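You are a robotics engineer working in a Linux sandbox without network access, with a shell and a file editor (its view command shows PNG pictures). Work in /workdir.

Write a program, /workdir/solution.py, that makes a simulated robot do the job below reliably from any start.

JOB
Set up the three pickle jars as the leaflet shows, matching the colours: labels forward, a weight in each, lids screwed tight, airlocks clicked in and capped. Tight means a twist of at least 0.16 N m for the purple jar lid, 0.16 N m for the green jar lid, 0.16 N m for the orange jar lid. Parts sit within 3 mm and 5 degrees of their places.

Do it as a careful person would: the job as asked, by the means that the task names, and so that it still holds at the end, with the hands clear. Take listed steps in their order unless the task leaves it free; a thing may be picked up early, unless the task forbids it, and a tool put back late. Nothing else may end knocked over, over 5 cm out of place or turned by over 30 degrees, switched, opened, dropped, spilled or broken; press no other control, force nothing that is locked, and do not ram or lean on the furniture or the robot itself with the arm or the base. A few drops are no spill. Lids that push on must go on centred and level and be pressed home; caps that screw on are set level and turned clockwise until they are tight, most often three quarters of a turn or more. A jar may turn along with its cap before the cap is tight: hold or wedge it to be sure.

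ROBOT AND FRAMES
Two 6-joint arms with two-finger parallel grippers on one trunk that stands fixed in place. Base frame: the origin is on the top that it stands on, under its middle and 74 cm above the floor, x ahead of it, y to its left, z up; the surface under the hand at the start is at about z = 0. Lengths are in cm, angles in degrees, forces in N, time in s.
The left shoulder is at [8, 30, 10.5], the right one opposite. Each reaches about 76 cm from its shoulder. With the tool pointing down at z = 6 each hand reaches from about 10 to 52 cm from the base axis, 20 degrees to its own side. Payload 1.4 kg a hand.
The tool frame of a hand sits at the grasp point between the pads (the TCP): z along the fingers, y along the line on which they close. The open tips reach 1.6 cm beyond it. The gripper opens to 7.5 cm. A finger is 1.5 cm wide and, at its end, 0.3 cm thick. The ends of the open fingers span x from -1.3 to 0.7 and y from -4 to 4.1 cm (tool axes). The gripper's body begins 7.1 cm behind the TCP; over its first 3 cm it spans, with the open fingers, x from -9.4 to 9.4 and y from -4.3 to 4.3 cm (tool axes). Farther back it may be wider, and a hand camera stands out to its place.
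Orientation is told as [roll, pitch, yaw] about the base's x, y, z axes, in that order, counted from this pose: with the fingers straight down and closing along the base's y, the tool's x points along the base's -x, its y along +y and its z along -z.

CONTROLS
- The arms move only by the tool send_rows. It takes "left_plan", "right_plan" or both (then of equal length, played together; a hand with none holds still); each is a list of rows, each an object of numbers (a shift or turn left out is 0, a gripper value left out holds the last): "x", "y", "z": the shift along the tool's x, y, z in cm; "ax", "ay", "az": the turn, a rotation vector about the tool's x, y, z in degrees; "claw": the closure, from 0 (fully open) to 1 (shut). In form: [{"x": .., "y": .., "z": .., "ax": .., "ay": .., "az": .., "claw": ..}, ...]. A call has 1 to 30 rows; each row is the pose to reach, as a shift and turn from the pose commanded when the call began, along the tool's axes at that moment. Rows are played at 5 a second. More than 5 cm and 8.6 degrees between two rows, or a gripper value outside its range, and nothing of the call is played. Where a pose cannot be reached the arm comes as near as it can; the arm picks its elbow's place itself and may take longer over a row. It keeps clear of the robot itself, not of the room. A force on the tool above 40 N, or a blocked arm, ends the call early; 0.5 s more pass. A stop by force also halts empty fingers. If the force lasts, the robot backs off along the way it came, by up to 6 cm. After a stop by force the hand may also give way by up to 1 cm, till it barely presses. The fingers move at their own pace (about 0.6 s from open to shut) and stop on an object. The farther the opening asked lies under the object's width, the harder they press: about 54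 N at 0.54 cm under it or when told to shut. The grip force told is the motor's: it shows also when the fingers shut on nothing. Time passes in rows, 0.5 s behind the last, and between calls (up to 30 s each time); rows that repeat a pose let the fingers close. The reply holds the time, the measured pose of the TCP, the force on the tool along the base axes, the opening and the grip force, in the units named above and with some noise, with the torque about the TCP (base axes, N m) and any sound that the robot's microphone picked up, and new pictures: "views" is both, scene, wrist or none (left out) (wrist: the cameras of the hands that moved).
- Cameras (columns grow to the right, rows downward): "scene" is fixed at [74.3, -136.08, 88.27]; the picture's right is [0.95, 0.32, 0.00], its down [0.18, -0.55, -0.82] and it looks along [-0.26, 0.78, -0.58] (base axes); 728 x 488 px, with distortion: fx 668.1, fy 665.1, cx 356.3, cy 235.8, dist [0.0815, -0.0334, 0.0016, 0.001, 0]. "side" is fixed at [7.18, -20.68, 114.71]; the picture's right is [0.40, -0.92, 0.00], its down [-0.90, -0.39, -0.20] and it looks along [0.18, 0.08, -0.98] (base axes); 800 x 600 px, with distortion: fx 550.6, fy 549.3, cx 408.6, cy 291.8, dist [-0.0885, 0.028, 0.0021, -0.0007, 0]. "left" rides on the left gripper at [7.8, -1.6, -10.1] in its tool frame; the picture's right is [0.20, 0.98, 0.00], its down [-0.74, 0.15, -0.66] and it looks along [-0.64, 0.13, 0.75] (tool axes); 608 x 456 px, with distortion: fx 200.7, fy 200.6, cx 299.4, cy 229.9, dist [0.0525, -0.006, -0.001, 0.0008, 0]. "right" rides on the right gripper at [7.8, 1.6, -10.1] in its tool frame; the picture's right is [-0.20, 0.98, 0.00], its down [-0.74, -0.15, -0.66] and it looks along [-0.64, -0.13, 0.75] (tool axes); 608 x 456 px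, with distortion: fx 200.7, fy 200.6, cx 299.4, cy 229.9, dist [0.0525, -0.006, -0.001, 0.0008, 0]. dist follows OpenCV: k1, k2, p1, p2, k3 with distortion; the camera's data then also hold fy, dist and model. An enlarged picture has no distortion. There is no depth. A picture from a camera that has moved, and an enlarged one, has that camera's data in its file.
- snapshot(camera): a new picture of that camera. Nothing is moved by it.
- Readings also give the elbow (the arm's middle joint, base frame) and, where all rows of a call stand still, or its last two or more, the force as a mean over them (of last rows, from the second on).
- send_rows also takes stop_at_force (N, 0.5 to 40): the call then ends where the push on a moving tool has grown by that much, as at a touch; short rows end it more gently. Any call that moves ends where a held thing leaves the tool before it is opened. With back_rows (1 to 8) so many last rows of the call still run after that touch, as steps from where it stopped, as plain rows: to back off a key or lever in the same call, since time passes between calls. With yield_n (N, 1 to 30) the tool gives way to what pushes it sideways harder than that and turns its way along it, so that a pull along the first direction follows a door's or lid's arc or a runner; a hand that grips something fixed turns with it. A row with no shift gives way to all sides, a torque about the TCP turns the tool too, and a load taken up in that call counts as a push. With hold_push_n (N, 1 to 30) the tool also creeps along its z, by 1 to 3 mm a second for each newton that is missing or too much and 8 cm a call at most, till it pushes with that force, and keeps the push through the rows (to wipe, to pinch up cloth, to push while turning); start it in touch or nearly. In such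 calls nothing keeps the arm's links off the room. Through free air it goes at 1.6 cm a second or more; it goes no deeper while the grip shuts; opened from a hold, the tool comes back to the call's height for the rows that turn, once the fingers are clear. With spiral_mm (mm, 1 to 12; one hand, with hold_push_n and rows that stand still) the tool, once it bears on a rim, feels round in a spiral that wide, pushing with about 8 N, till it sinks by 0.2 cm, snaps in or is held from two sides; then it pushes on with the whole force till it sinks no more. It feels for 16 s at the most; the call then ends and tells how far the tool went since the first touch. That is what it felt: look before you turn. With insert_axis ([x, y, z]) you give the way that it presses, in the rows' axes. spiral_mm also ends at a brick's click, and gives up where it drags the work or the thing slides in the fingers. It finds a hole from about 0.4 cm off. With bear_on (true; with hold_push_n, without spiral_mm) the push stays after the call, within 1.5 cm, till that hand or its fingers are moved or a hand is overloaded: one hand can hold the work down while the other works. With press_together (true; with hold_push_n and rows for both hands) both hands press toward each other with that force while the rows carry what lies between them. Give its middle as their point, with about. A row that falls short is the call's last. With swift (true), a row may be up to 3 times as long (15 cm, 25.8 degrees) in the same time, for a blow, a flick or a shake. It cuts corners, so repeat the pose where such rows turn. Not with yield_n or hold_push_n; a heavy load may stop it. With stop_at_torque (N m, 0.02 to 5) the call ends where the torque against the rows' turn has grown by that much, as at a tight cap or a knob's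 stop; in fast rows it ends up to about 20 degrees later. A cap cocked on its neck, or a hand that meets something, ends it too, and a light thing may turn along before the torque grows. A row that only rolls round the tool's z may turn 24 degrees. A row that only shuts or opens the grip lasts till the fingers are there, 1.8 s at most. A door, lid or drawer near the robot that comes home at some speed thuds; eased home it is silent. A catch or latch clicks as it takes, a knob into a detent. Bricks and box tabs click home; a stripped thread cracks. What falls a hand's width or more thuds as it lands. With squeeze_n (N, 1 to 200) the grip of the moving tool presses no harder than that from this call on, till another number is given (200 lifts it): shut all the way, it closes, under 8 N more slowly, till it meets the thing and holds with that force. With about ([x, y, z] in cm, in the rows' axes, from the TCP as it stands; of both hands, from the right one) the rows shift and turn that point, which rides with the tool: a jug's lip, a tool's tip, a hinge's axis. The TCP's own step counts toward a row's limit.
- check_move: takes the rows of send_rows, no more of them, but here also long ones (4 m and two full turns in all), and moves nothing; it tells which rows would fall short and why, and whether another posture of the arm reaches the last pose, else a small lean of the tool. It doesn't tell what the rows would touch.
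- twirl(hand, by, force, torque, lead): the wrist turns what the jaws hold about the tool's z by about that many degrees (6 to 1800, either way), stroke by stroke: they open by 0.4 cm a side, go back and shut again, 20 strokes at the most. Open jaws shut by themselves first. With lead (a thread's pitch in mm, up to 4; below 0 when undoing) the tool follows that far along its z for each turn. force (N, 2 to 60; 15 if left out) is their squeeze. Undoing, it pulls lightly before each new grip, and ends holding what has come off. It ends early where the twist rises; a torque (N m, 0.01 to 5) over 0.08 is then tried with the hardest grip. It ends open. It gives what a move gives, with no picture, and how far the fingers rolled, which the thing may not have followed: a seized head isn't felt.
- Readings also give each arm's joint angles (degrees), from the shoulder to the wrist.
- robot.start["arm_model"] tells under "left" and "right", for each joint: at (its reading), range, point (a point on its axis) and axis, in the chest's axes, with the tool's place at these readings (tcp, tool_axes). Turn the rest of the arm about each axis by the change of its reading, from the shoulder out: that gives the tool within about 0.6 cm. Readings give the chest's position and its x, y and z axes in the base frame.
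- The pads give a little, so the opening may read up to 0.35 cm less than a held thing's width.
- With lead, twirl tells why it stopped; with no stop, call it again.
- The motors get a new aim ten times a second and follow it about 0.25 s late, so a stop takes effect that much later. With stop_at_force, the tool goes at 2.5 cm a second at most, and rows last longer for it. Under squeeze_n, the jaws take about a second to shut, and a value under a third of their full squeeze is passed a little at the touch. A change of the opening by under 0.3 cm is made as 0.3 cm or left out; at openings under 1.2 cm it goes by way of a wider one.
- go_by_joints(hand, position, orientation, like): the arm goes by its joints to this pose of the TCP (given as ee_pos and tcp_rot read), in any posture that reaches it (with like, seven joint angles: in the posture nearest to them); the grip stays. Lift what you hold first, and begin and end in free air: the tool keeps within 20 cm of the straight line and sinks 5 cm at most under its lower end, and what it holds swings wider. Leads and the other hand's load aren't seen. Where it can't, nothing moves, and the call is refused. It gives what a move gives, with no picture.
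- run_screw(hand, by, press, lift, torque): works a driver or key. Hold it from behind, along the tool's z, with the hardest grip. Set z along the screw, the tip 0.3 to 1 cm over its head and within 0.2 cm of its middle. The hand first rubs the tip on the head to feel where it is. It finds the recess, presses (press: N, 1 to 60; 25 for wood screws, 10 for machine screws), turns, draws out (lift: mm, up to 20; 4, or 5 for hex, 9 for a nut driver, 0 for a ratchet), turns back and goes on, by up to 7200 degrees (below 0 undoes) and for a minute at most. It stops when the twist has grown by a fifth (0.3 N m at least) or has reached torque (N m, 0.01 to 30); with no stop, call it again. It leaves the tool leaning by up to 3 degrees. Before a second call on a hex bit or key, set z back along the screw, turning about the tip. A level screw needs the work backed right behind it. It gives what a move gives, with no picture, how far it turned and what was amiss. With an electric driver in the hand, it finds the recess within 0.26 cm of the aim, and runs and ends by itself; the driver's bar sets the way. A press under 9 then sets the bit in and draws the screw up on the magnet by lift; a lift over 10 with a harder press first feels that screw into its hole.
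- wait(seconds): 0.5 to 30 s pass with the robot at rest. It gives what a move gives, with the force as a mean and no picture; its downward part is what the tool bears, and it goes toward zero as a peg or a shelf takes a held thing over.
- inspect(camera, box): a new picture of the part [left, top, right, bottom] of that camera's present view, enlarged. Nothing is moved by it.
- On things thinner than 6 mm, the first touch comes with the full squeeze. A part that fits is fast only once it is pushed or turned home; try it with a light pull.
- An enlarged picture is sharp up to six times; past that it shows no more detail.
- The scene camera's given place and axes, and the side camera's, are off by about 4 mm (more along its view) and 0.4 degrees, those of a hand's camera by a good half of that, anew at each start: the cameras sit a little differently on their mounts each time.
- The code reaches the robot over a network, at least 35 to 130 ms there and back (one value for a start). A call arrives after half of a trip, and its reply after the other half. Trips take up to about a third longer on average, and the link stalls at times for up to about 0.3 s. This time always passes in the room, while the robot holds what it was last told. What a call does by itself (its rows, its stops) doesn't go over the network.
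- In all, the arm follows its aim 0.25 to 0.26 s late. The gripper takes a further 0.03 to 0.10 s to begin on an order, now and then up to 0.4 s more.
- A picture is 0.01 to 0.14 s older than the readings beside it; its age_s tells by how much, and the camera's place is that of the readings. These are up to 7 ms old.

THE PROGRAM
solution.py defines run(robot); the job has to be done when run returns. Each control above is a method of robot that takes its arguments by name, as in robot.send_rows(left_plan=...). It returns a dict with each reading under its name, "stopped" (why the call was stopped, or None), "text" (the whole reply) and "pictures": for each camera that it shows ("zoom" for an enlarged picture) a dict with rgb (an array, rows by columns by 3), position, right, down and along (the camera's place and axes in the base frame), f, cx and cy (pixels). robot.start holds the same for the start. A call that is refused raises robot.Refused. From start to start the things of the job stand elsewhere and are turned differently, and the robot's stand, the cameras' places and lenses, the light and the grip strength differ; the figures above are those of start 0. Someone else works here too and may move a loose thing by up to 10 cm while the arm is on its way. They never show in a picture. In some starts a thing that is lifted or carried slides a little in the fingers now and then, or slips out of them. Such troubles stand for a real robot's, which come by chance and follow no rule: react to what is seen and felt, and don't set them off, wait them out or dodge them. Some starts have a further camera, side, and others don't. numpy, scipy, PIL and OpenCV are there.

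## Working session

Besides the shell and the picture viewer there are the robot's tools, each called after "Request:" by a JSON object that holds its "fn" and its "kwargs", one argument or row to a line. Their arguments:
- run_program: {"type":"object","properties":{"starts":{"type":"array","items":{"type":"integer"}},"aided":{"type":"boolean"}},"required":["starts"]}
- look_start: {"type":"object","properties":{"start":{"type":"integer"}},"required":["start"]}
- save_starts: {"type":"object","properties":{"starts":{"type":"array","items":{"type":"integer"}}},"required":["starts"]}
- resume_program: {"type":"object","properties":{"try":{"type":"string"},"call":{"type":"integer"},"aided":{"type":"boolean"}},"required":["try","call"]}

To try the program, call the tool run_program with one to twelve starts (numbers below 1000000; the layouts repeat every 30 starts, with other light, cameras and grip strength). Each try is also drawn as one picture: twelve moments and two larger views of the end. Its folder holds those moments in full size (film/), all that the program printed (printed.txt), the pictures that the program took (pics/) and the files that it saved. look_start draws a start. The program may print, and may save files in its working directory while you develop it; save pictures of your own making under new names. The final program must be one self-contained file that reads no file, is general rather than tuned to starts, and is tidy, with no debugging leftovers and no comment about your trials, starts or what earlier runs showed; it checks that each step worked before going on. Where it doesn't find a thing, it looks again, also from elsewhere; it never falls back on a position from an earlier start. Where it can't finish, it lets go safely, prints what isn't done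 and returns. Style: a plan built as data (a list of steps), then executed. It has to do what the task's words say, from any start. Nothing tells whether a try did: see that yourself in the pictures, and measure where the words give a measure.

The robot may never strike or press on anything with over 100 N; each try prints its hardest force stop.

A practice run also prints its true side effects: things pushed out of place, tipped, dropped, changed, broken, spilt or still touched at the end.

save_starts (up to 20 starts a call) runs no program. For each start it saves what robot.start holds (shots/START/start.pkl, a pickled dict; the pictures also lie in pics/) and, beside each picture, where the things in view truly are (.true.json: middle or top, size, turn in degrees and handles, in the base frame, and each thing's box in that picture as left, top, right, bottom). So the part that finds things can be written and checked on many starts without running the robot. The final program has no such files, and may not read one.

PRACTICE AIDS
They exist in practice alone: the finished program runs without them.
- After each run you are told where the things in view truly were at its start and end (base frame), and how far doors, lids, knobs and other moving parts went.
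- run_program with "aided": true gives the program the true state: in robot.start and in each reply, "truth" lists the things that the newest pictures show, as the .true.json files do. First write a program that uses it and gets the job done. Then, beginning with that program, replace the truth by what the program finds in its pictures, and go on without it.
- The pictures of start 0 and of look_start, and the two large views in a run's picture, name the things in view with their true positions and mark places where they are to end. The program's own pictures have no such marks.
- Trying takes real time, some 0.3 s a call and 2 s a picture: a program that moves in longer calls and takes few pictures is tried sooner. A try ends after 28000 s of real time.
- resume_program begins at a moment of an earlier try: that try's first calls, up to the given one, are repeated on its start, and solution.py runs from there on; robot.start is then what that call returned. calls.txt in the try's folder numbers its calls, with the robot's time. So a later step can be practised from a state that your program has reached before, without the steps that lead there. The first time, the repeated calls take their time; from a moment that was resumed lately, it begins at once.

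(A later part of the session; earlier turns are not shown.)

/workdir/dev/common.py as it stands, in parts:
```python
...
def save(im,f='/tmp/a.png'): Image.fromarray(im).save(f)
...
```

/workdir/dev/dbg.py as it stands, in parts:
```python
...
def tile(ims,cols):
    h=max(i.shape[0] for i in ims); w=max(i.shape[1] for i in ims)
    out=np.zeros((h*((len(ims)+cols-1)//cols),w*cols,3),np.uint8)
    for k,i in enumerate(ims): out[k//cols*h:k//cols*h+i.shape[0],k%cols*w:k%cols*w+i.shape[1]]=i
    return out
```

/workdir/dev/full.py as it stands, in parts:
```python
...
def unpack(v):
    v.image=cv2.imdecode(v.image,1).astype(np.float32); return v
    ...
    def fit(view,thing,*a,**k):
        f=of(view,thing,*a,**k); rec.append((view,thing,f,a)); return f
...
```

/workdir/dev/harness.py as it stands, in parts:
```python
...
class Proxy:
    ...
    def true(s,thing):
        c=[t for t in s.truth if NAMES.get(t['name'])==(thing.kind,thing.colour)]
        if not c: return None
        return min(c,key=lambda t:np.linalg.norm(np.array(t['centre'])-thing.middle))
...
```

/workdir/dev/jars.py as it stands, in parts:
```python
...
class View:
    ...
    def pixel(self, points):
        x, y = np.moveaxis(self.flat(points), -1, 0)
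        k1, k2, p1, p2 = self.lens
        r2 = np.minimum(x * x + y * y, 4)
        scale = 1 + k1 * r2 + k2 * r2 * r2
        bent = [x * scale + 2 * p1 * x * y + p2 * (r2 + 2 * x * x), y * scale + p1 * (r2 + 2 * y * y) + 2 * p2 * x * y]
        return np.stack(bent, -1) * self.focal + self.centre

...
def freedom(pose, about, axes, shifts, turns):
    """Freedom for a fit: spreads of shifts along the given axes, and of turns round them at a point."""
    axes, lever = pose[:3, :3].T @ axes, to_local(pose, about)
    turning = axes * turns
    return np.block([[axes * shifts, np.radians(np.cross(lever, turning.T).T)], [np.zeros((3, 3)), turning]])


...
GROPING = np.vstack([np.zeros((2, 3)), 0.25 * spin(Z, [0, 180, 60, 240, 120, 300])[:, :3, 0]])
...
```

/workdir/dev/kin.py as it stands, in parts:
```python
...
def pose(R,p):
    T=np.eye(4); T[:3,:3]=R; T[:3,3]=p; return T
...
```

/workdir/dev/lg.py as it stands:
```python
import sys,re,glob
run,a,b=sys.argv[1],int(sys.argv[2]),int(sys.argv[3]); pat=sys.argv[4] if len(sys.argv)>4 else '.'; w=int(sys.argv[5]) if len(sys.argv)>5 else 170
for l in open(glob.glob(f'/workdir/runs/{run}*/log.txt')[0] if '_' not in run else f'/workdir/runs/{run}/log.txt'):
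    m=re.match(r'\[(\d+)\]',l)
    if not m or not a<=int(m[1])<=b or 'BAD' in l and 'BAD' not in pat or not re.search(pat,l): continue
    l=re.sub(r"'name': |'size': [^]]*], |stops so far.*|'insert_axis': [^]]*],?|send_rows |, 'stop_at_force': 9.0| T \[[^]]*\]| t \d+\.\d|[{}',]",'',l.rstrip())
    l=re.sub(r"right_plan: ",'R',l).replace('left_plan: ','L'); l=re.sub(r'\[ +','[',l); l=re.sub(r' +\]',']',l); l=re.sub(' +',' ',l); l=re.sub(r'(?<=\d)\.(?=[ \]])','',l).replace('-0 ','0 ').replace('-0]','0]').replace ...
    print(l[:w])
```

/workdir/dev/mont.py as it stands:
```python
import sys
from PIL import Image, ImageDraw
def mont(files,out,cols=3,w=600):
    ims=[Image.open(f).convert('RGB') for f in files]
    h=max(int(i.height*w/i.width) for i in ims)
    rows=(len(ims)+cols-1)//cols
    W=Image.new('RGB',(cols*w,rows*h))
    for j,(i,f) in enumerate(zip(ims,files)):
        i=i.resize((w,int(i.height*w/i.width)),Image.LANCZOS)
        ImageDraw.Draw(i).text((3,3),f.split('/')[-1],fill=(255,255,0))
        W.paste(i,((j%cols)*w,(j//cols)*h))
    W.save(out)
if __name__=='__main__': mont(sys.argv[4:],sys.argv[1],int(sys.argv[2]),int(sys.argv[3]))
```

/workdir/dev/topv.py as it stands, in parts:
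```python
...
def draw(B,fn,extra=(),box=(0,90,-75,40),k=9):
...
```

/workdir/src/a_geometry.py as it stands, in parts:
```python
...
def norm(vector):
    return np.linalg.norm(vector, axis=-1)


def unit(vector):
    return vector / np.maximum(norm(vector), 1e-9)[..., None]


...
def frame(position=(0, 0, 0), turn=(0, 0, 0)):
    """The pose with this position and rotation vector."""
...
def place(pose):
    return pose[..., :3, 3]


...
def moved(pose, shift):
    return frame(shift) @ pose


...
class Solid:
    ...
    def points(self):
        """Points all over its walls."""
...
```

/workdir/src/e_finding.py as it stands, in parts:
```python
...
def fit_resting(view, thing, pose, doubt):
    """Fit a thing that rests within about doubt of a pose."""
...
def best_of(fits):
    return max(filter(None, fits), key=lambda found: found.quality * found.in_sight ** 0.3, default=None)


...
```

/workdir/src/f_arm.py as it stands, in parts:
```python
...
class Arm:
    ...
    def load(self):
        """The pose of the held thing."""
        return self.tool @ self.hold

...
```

```bash
cd /workdir/dev; python lg.py 039_start70 665 810 '.' 170 | grep -v "^\[[0-9]*\] R[12] pos" | head -150; cd /workdir/runs/039_start70/low; python /workdir/dev/mont.py /tmp/m.png 5 320 purple?.jpg green?.jpg orange?.jpg
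```

```text
[666] R23 pos [28.47 -10.58 12.24] F [1.1 0.3 -0.1] w 7.15 0.0
[667] LOW purple 0 [-12.12 -13.23 6.04] [33.3 -9.1 8.4] [33.3 -9.2 5.5]
[668] R16 pos [30.41 -13.81 12.09] F [-0.5 0.0 1.3] w 7.15 0.0
[669] LOW purple 1 [0.63 -17.8 5.91] [33.3 -9.1 8.4] [33.3 -9.2 5.5]
[670] R5 pos [31.49 -14.27 12.04] F [-2.1 -0.3 -0.8] w 7.15 0.1
[671] LOW purple 2 [5.2 -16.96 5.71] [33.3 -9.1 8.4] [33.3 -9.2 5.5]
[672] R6 pos [32.65 -13.97 13.33] F [0.3 0.0 1.4] w 7.15 0.0
[673] LOW purple 3 [8.79 -14.28 9.08] [33.3 -9.1 8.4] [33.3 -9.2 5.5]
[674] R25 pos [27.22 -10.75 11.7] F [-0.6 -0.1 1.2] w 7.15 0.1
[675] LOW purple 4 [-12.86 -14.28 3.19] [33.3 -9.1 8.4] [33.3 -9.2 5.5]
[676] R14 pos [35.75 -18.59 12.13] F [0.7 0.4 1.8] w 7.15 0.1
[677] LOW green 0 [-8.58 -15.69 6.04] [40.6 -16.1 8.4] [40.4 -16.3 5.5]
[678] R4 pos [36.55 -19.64 11.98] F [-1.8 -0.6 -0.3] w 7.15 0.1
[679] LOW green 1 [-3.98 -17.26 5.75] [40.6 -16.1 8.4] [40.4 -16.3 5.5]
[680] R11 pos [38.46 -21.15 12.19] F [0.2 0.3 1.3] w 7.15 0.0
[681] LOW green 2 [5.12 -17.06 5.93] [40.6 -16.1 8.4] [40.4 -16.3 5.5]
[682] R6 pos [39.73 -20.61 13.44] F [0.6 1.4 0.9] w 7.15 0.2
[683] LOW green 3 [8.62 -14.15 8.94] [40.6 -16.1 8.4] [40.4 -16.3 5.5]
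[684] R18 pos [35.01 -18.86 12.51] F [1.3 0.8 1.2] w 7.15 0.0
[685] LOW green 4 [-8.71 -16.54 6.49] [40.6 -16.1 8.4] [40.4 -16.3 5.5]
[686] R7 pos [40.37 -24.79 13.9] F [-0.3 0.6 1.4] w 7.15 0.1
[687] LOW orange 0 [-12.96 -15.29 7.75] [47.4 -23.3 8.4] [47.4 -23.3 5.5]
[688] R7 pos [43.8 -26.55 12.2] F [-1.6 1.4 0.0] w 7.15 0.1
[689] LOW orange 1 [-3.35 -17.23 5.87] [47.4 -23.3 8.4] [47.4 -23.3 5.5]
[690] R11 pos [45.71 -28.24 12.51] F [1.1 -1.4 0.4] w 7.15 0.0
[691] LOW orange 2 [5.97 -16.87 6.08] [47.4 -23.3 8.4] [47.4 -23.3 5.5]
[692] R3 pos [45.96 -27.36 13.27] F [-3.0 0.2 -1.0] w 7.15 0.0
[693] LOW orange 3 [5.35 -15.74 8.72] [47.4 -23.3 8.4] [47.4 -23.3 5.5]
[694] R14 pos [41.37 -26.23 11.46] F [0.0 -0.7 0.5] w 7.15 0.0
[695] LOW orange 4 [-8.43 -17.59 3.49] [47.4 -23.3 8.4] [47.4 -23.3 5.5]
[695] turned 727.3149144105737
[695] == take_lid_off green lid@[40.37 -16.4 10]
[695] == turn_lid green lid@[40.37 -16.4 10] -1
[697] R16 pos [39.08 -16.97 14.11] F [0.4 0.4 1.5] w 7.46 0.1
[698] m green lid ok q 0.63 vis 1.00 moved [0 0 -0.1 -0.7 0 0] at [40.41 -16.37 9.91] lean 0.7 err [0.01 -0.07 -0.09] tilt 0 yaw -34.0 -45 right
[699] R15 pos [39.45 -15.88 14.13] F [0.8 0.1 0.9] w 7.46 0.0
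[700] R7 pos [40.29 -16.54 11.15] F [-0.3 0.2 0.8] w 7.46 0.1
[702] R5 squeeze_n: 6.0 pos [40.4 -16.56 10.8] F [-1.47 -0.52 -0.02] w 5.79 6.1
[703] R3 squeeze_n: 30 pos [40.38 -16.56 10.79] F [-0.7 -0.25 0.77] w 5.74 29.4
[704] R24 stop_at_torque: 1.5 hold_push_n: 3 pos [40.24 -16.77 10.81] F [-1.4 -0.1 4.6] w 5.73 28.2
[705] R3 squeeze_n: 1 pos [40.28 -16.82 10.78] F [-1.63 -0.42 4.76] w 5.78 5.2
[707] R24 pos [40.64 -16.64 10.56] F [-2.2 -1.3 -2.0] w 7.18 0.0
[710] R5 squeeze_n: 6.0 pos [40.31 -16.54 10.85] F [0.37 0.07 0.9] w 5.82 6.4
[711] R24 stop_at_torque: 1.5 hold_push_n: 3 pos [40.33 -16.86 10.78] F [-2.2 -0.4 4.1] w 5.82 6.6
[712] R3 squeeze_n: 1 pos [40.3 -16.75 10.72] F [-1.47 -0.2 5.13] w 5.84 4.6
[714] R24 pos [40.36 -16.55 10.7] F [-0.6 -0.2 0.0] w 7.23 0.1
[717] R5 squeeze_n: 6.0 pos [40.3 -16.6 11.06] F [0.26 0.07 0.03] w 5.79 9.1
[718] R24 stop_at_torque: 1.5 hold_push_n: 3 pos [40.33 -16.9 10.99] F [-3.2 -0.6 6.4] w 5.79 8.9
[719] R3 squeeze_n: 1 pos [40.3 -16.85 11.0] F [-1.11 -0.45 5.37] w 5.82 5.3
[721] R24 pos [40.41 -16.72 10.92] F [0.4 1.2 0.5] w 7.22 0.0
[724] R5 squeeze_n: 6.0 pos [40.37 -16.61 11.18] F [0.43 0.37 1.72] w 5.74 6.4
[725] R24 stop_at_torque: 1.5 hold_push_n: 3 pos [40.35 -16.78 11.1] F [-2.9 -1.0 4.9] w 5.74 6.7
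[726] R3 squeeze_n: 1 pos [40.33 -16.69 11.07] F [-0.33 0.24 6.25] w 5.74 5.5
[728] R24 pos [40.53 -16.5 11.17] F [-2.6 -2.1 -1.1] w 7.25 0.0
[731] R5 squeeze_n: 6.0 pos [40.33 -16.6 11.22] F [0.05 0.11 0.06] w 5.81 8.7
[732] R24 stop_at_torque: 1.5 hold_push_n: 3 pos [40.32 -16.84 11.17] F [-1.0 0.2 6.2] w 5.79 8.0
[733] R3 squeeze_n: 1 pos [40.3 -16.75 11.16] F [-1.71 0.04 5.41] w 5.81 5.2
[735] R24 pos [40.42 -16.74 10.87] F [-1.1 -0.3 -0.9] w 7.22 0.1
[737] R5 squeeze_n: 6.0 pos [40.42 -16.66 11.46] F [0.25 0.31 0.1] w 5.81 10.0
[738] R24 stop_at_torque: 1.5 hold_push_n: 3 pos [40.36 -16.71 11.36] F [-3.6 0.2 4.9] w 5.82 6.4
[739] R3 squeeze_n: 1 pos [40.34 -16.62 11.28] F [-0.84 -0.36 4.95] w 5.86 4.0
[741] R24 pos [40.46 -16.67 11.3] F [-1.3 -0.3 -0.2] w 7.25 0.1
[744] R5 squeeze_n: 6.0 pos [40.33 -16.56 11.51] F [-0.58 -0.57 0.03] w 5.78 5.9
[745] R24 stop_at_torque: 1.5 hold_push_n: 3 pos [40.37 -16.8 11.29] F [-2.9 -1.1 5.2] w 5.76 6.8
[746] R3 squeeze_n: 1 pos [40.34 -16.73 11.27] F [0.01 0.2 6.61] w 5.78 5.3
[748] R4 pos [40.45 -16.76 14.95] F [2.6 0.9 1.1] w 7.17 0.0
[749] ~ jar of beans [40.4 -16.3 5.5] -> [40.3 -16.3 5.5] yaw -45.0 -43.0 tilt 0
[749] ~ pickle weight [40.6 -16.1 8.4] -> [40.5 -16.1 8.4] yaw 125.0 127.0 tilt 0
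[749] ~ green jar lid [40.4 -16.3 10.0] -> [40.3 -16.2 10.8] yaw -34.0 77.0 tilt 0
[750] m orange airlock ok q 0.52 vis 1.00 moved [0 0 0 0 -0.8 0] at [59.16 -38.3 1.55] lean 90.7 err [0.16 -0.1 0.05] tilt 90 yaw 111.0 110 side
[751] == pick green lid@[40.37 -16.39 10.8] Move(right cost 1.3 final to [32 -32 0] tilts [15 15])
[753] R14 pos [40.15 -16.88 15.67] F [1.9 1.0 1.7] w 7.47 0.0
[754] m green lid ok q 0.64 vis 0.93 moved [0 0.1 -0.1 0 0.1 0] at [40.38 -16.32 10.71] lean 0.1 err [0.08 -0.12 -0.09] tilt 0 yaw 77.0 25 right
[756] m green lid ok q 0.62 vis 0.93 moved [0 0 -0.1 0 0.1 0] at [40.4 -16.3 10.67] lean 0.2 err [0.1 -0.1 -0.13] tilt 0 yaw 77.0 25 right
[757] R7 pos [40.39 -16.62 12.26] F [0.9 -0.1 -0.3] w 7.47 0.1
[759] R5 squeeze_n: 40 pos [40.35 -16.62 11.8] F [-0.31 -0.31 0.17] w 5.76 36.7
[760] R4 pos [40.43 -16.6 14.86] F [-3.7 -1.1 -2.0] w 5.76 36.7
[761] held green lid ok q 0.62 vis 0.91 moved [0 -0.1 0 -0.3 0.7 -0.2] at [40.5 -16.35 13.79] lean 0.7 err [0.1 -0.05 -0.11] tilt 0 yaw 77.0 25 right
[761] == put_down right arr(1 4 4)
[762] R16 pos [31.8 -31.88 5.4] F [-0.5 -0.1 1.1] w 5.76 37.1
[763] held green lid ok q 0.43 vis 0.91 moved [0 0 0 -0.4 -1.1 0] at [31.94 -32.06 4.37] lean 1.2 err [0.14 -0.16 -0.03] tilt 1 yaw 52.0 0 right
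[764] R5 pos [31.83 -31.88 2.93] F [0.4 -0.1 1.1] w 5.76 36.8
[765] R6 hold_push_n: 2 pos [31.76 -31.87 2.55] F [-0.1 0.19 0.78] w 5.76 36.7
[766] R3 squeeze_n: 1 pos [31.8 -31.78 2.52] F [-1.25 0.21 -0.19] w 5.82 5.1
[768] R5 pos [31.92 -31.86 6.44] F [0.6 0.5 -1.9] w 7.42 0.1
[769] ~ green jar lid [31.8 -31.9 4.4] -> [31.8 -31.5 1.2] yaw 52.0 52.0 tilt 0
[769] m green lid ok q 0.66 vis 1.00 moved [-0.1 0.3 -0.1 0 0 0] at [31.89 -31.7 1.13] lean 0.0 err [0.09 -0.2 -0.07] tilt 0 yaw 52.0 0 right
[769] == put_weight_in green
[769] == put_in weight green
[770] R2 squeeze_n: 40 pos [31.89 -31.86 6.47] F [0.21 0.18 -0.21] w 2.22 0.1
[771] R16 pos [38.86 -17.11 13.4] F [1.0 0.4 1.3] w 2.22 0.1
[772] m weight ok q 0.76 vis 1.00 moved [0.1 0.2 -0.1 -0.3 0 0] at [40.64 -16.3 8.37] lean 0.3 err [0.14 -0.2 -0.03] tilt 0 yaw 127.0 -45 right
[773] OFF [0.23 0.19] true [0.2 0.2]
[774] sight_rack rack ok q 0.73 vis 0.40 moved [0.1 -0.1 0 0 -0.1 -0.1] at [40.38 -16.51 1.19] lean 0.1 right
[775] R5 pos [40.37 -16.73 11.61] F [-0.9 -0.1 1.2] w 2.22 0.0
[778] R5 squeeze_n: 6.0 pos [40.57 -16.64 10.11] F [-0.57 -0.05 -0.29] w 1.5 9.2
[779] R3 squeeze_n: 6.0 pos [40.57 -16.64 10.11] F [-0.29 -0.12 0.54] w 1.5 8.8
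[785] R6 hold_push_n: 1.5 pos [40.34 -16.89 10.26] F [0.18 0.17 0.58] w 1.5 7.9
[785] SINK weight True [0 -0.06 0.15]
[786] R3 squeeze_n: 1 pos [40.39 -16.85 10.17] F [-0.65 -0.19 -0.35] w 1.5 5.7
[788] R5 pos [40.46 -16.82 14.8] F [1.9 0.6 1.7] w 2.21 0.0
[789] ~ pickle weight [40.5 -16.1 8.4] -> [40.5 -16.4 8.4] yaw 127.0 127.0 tilt 0
[789] OFF [0.17 -0.16] true [0.2 -0.1]
[790] sight_rack rack ok q 0.78 vis 0.36 moved [0.1 -0.1 0 0 -0.1 -0.1] at [40.36 -16.47 1.2] lean 0.1 right
[791] R7 pos [40.34 -16.91 11.61] F [0.2 0.3 0.5] w 2.21 0.1
[794] R5 squeeze_n: 6.0 pos [40.43 -17.0 10.12] F [-1.91 -0.66 0.15] w 1.5 9.2
[795] R3 squeeze_n: 6.0 pos [40.44 -17.0 10.12] F [-2.16 -0.35 0.02] w 1.5 9.8
[798] R6 hold_push_n: 1.5 pos [40.06 -16.71 10.08] F [1.92 0.41 1.26] w 1.5 10.2
[798] SINK weight True [-0.09 0.02 -0.04]
[799] R3 squeeze_n: 1 pos [40.15 -16.75 10.1] F [0.12 -0.19 1.53] w 1.5 5.0
[801] R5 pos [40.23 -16.66 14.55] F [-3.1 -1.6 -2.1] w 2.21 0.1
[802] ~ pickle weight [40.5 -16.4 8.4] -> [40.3 -16.3 8.4] yaw 127.0 127.0 tilt 0
[802] OFF [0.02 -0.04] true [0 0]
[802] == screw_lid green
[802] == put_in lid green
[804] m orange airlock ok q 0.52 vis 1.00 moved [0 0 0 0 0 0] at [59.16 -38.3 1.55] lean 90.8 err [0.16 -0.1 0.05] tilt 90 yaw 111.0 111 side
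[805] == pick green lid@[31.89 -31.7 1.2] Move(right cost 2.8 final to [40.35 -16.39 10.7] tilts [14.98 15])
[807] R15 pos [31.68 -31.71 6.09] F [0.5 0.2 2.1] w 7.5 0.0
[808] ~ green jar lid [31.8 -31.5 1.2] -> [26.2 -28.3 1.2] yaw 52.0 52.0 tilt 0
[808] m green lid NO q 0.01 vis 1.00 moved [-0.7 2.5 0.1 0 0 0] at [31.15 -29.25 1.29] lean 0.0 err [4.95 -0.95 0.09] tilt 0 yaw 52.0 0 right
[808] == lose green lid@[31.89 -31.7 1.2]
[808] !! lose the green lid is no longer where it was
[808] !! pick the green lid is no longer where it was
[808] !! put_in the green lid is no longer where it was
[808] !! screw_lid the green lid is no longer where it was
```

View /tmp/m.png

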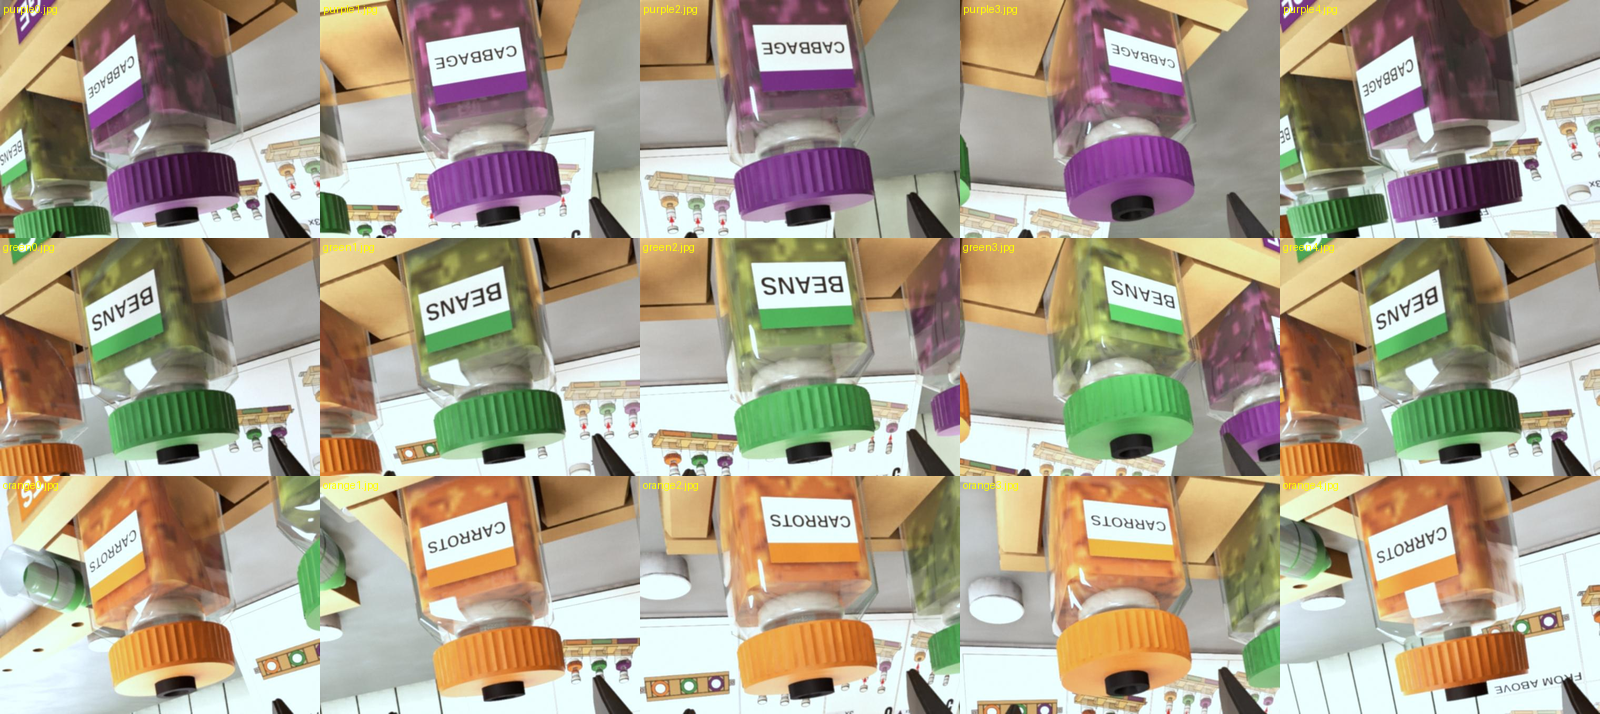

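```bash
cd /workdir/dev; cat > lowtest.py <<'E'
from full import *
import glob
ims=[]
for f in sorted(glob.glob(sys.argv[1]+'/low/*.pkl')):
    v,w,jar,lid,tw,tj=pickle.load(open(f,'rb')); unpack(v)
    screens=v.screens; v.screens=screens[:-0 or None]
    # the lid
    v.screens=[s for s in screens if norm(s.mean(0)-lid.middle)>1.5]
    gl=best_of(fit_resting(v,lid,moved(lid.pose,s),0.3) for s in GROPING[1:])
    shift=place(gl.pose)-place(lid.pose)
    gj=fit(v,jar,moved(jar.pose,shift),freedom(jar.pose,place(lid.pose),np.eye(3),[0.25,0.25,0.15],[1,1,2]))
    v.screens.append(lid.points(gl.pose))
    start=moved(w.pose,shift)
    gd=best_of(fit(v,w,moved(start,s),freedom(start,place(start),np.eye(3),[0.25,0.25,0.05],[0.3,0.3,0.01]),(10,6,4,3)) for s in GROPING[1:])
    ray=unit((place(gd.pose)-place(v.pose))*[1,1,0]); side=np.cross(Z,ray); true=np.array(tw['centre'])-tj['centre']
    o1=place(gd.pose)-place(gl.pose); o2=place(gd.pose)-place(gj.pose@frame(6.4*Z))
    print(f.split('/')[-1],'q lid %.2f jar %.2f disc %.2f vis %.2f'%(gl.quality,gj.quality,gd.quality,gd.in_sight),'true',np.array([true@ray,true@side]),'by lid',np.array([o1@ray,o1@side,o1[2]+1.6]),'by jar',np.array([o2@ray,o2@side,o2[2]]))
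    im=dbg.draw(v,w,gd.pose,k=2); v.screens=v.screens[:-1]; im=dbg.draw(v,lid,gl.pose,im,k=2,col=(255,0,0))
    c=(v.pixel(w.middle+shift)*2).astype(int); im=np.pad(im,((200,200),(300,300),(0,0)))[c[1]+50:c[1]+350,c[0]+40:c[0]+560]
    ims.append(im)
Image.fromarray(dbg.tile(ims,3)).save('/tmp/m.png')
E
OMP_NUM_THREADS=1 python lowtest.py /workdir/runs/039_start70
```

```text
green0.pkl q lid 0.35 jar 0.81 disc 0.60 vis 0.36 true [0.25 0.14] by lid [ 0.35  0.09 -0.06] by jar [0.11 0.13 0.02]
green1.pkl q lid 0.34 jar 0.87 disc 0.60 vis 0.36 true [0.28 0.06] by lid [ 0.33  0.02 -0.03] by jar [0.01 0.04 0.08]
green2.pkl q lid 0.37 jar 0.84 disc 0.76 vis 0.36 true [ 0.27 -0.08] by lid [ 0.29 -0.12 -0.03] by jar [ 0.12 -0.15  0.  ]
green3.pkl q lid 0.55 jar 0.73 disc 0.93 vis 0.29 true [ 0.24 -0.15] by lid [ 0.33 -0.2  -0.04] by jar [ 0.12 -0.23  0.02]
green4.pkl q lid 0.40 jar 0.81 disc 0.62 vis 0.36 true [0.25 0.13] by lid [ 0.32  0.09 -0.03] by jar [0.12 0.12 0.02]
orange0.pkl q lid 0.21 jar 0.76 disc 0.61 vis 0.34 true [0. 0.] by lid [ 0.13 -0.05 -0.01] by jar [-0.04  0.03  0.09]
orange1.pkl q lid 0.28 jar 0.93 disc 0.54 vis 0.38 true [0. 0.] by lid [-0.04  0.02 -0.03] by jar [-0.13  0.07 -0.03]
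orange2.pkl q lid 0.35 jar 0.89 disc 0.61 vis 0.37 true [0. 0.] by lid [-0.03  0.04  0.01] by jar [-0.22  0.04  0.05]
orange3.pkl q lid 0.43 jar 0.87 disc 0.92 vis 0.32 true [0. 0.] by lid [0.05 0.04 0.  ] by jar [-0.12  0.03  0.04]
orange4.pkl q lid 0.66 jar 0.81 disc 0.69 vis 0.59 true [0. 0.] by lid [-0.42 -0.07  0.02] by jar [-0.12  0.08 -0.11]
purple0.pkl q lid 0.26 jar 0.76 disc 0.74 vis 0.38 true [0.01 0.1 ] by lid [ 0.05  0.11 -0.03] by jar [-0.25  0.12  0.06]
purple1.pkl q lid 0.31 jar 0.83 disc 0.67 vis 0.37 true [0.07 0.07] by lid [ 0.17  0.06 -0.08] by jar [ 0.01  0.08 -0.04]
purple2.pkl q lid 0.30 jar 0.84 disc 0.63 vis 0.37 true [0.09 0.05] by lid [ 0.1   0.04 -0.02] by jar [-0.16  0.04  0.06]
purple3.pkl q lid 0.54 jar 0.75 disc 0.93 vis 0.31 true [0.1  0.02] by lid [ 0.24 -0.01 -0.07] by jar [ 0.01 -0.01  0.03]
purple4.pkl q lid 0.85 jar 0.67 disc 0.67 vis 0.71 true [0.01 0.1 ] by lid [-0.35  0.21  0.03] by jar [-0.21  0.11 -0.01]
```

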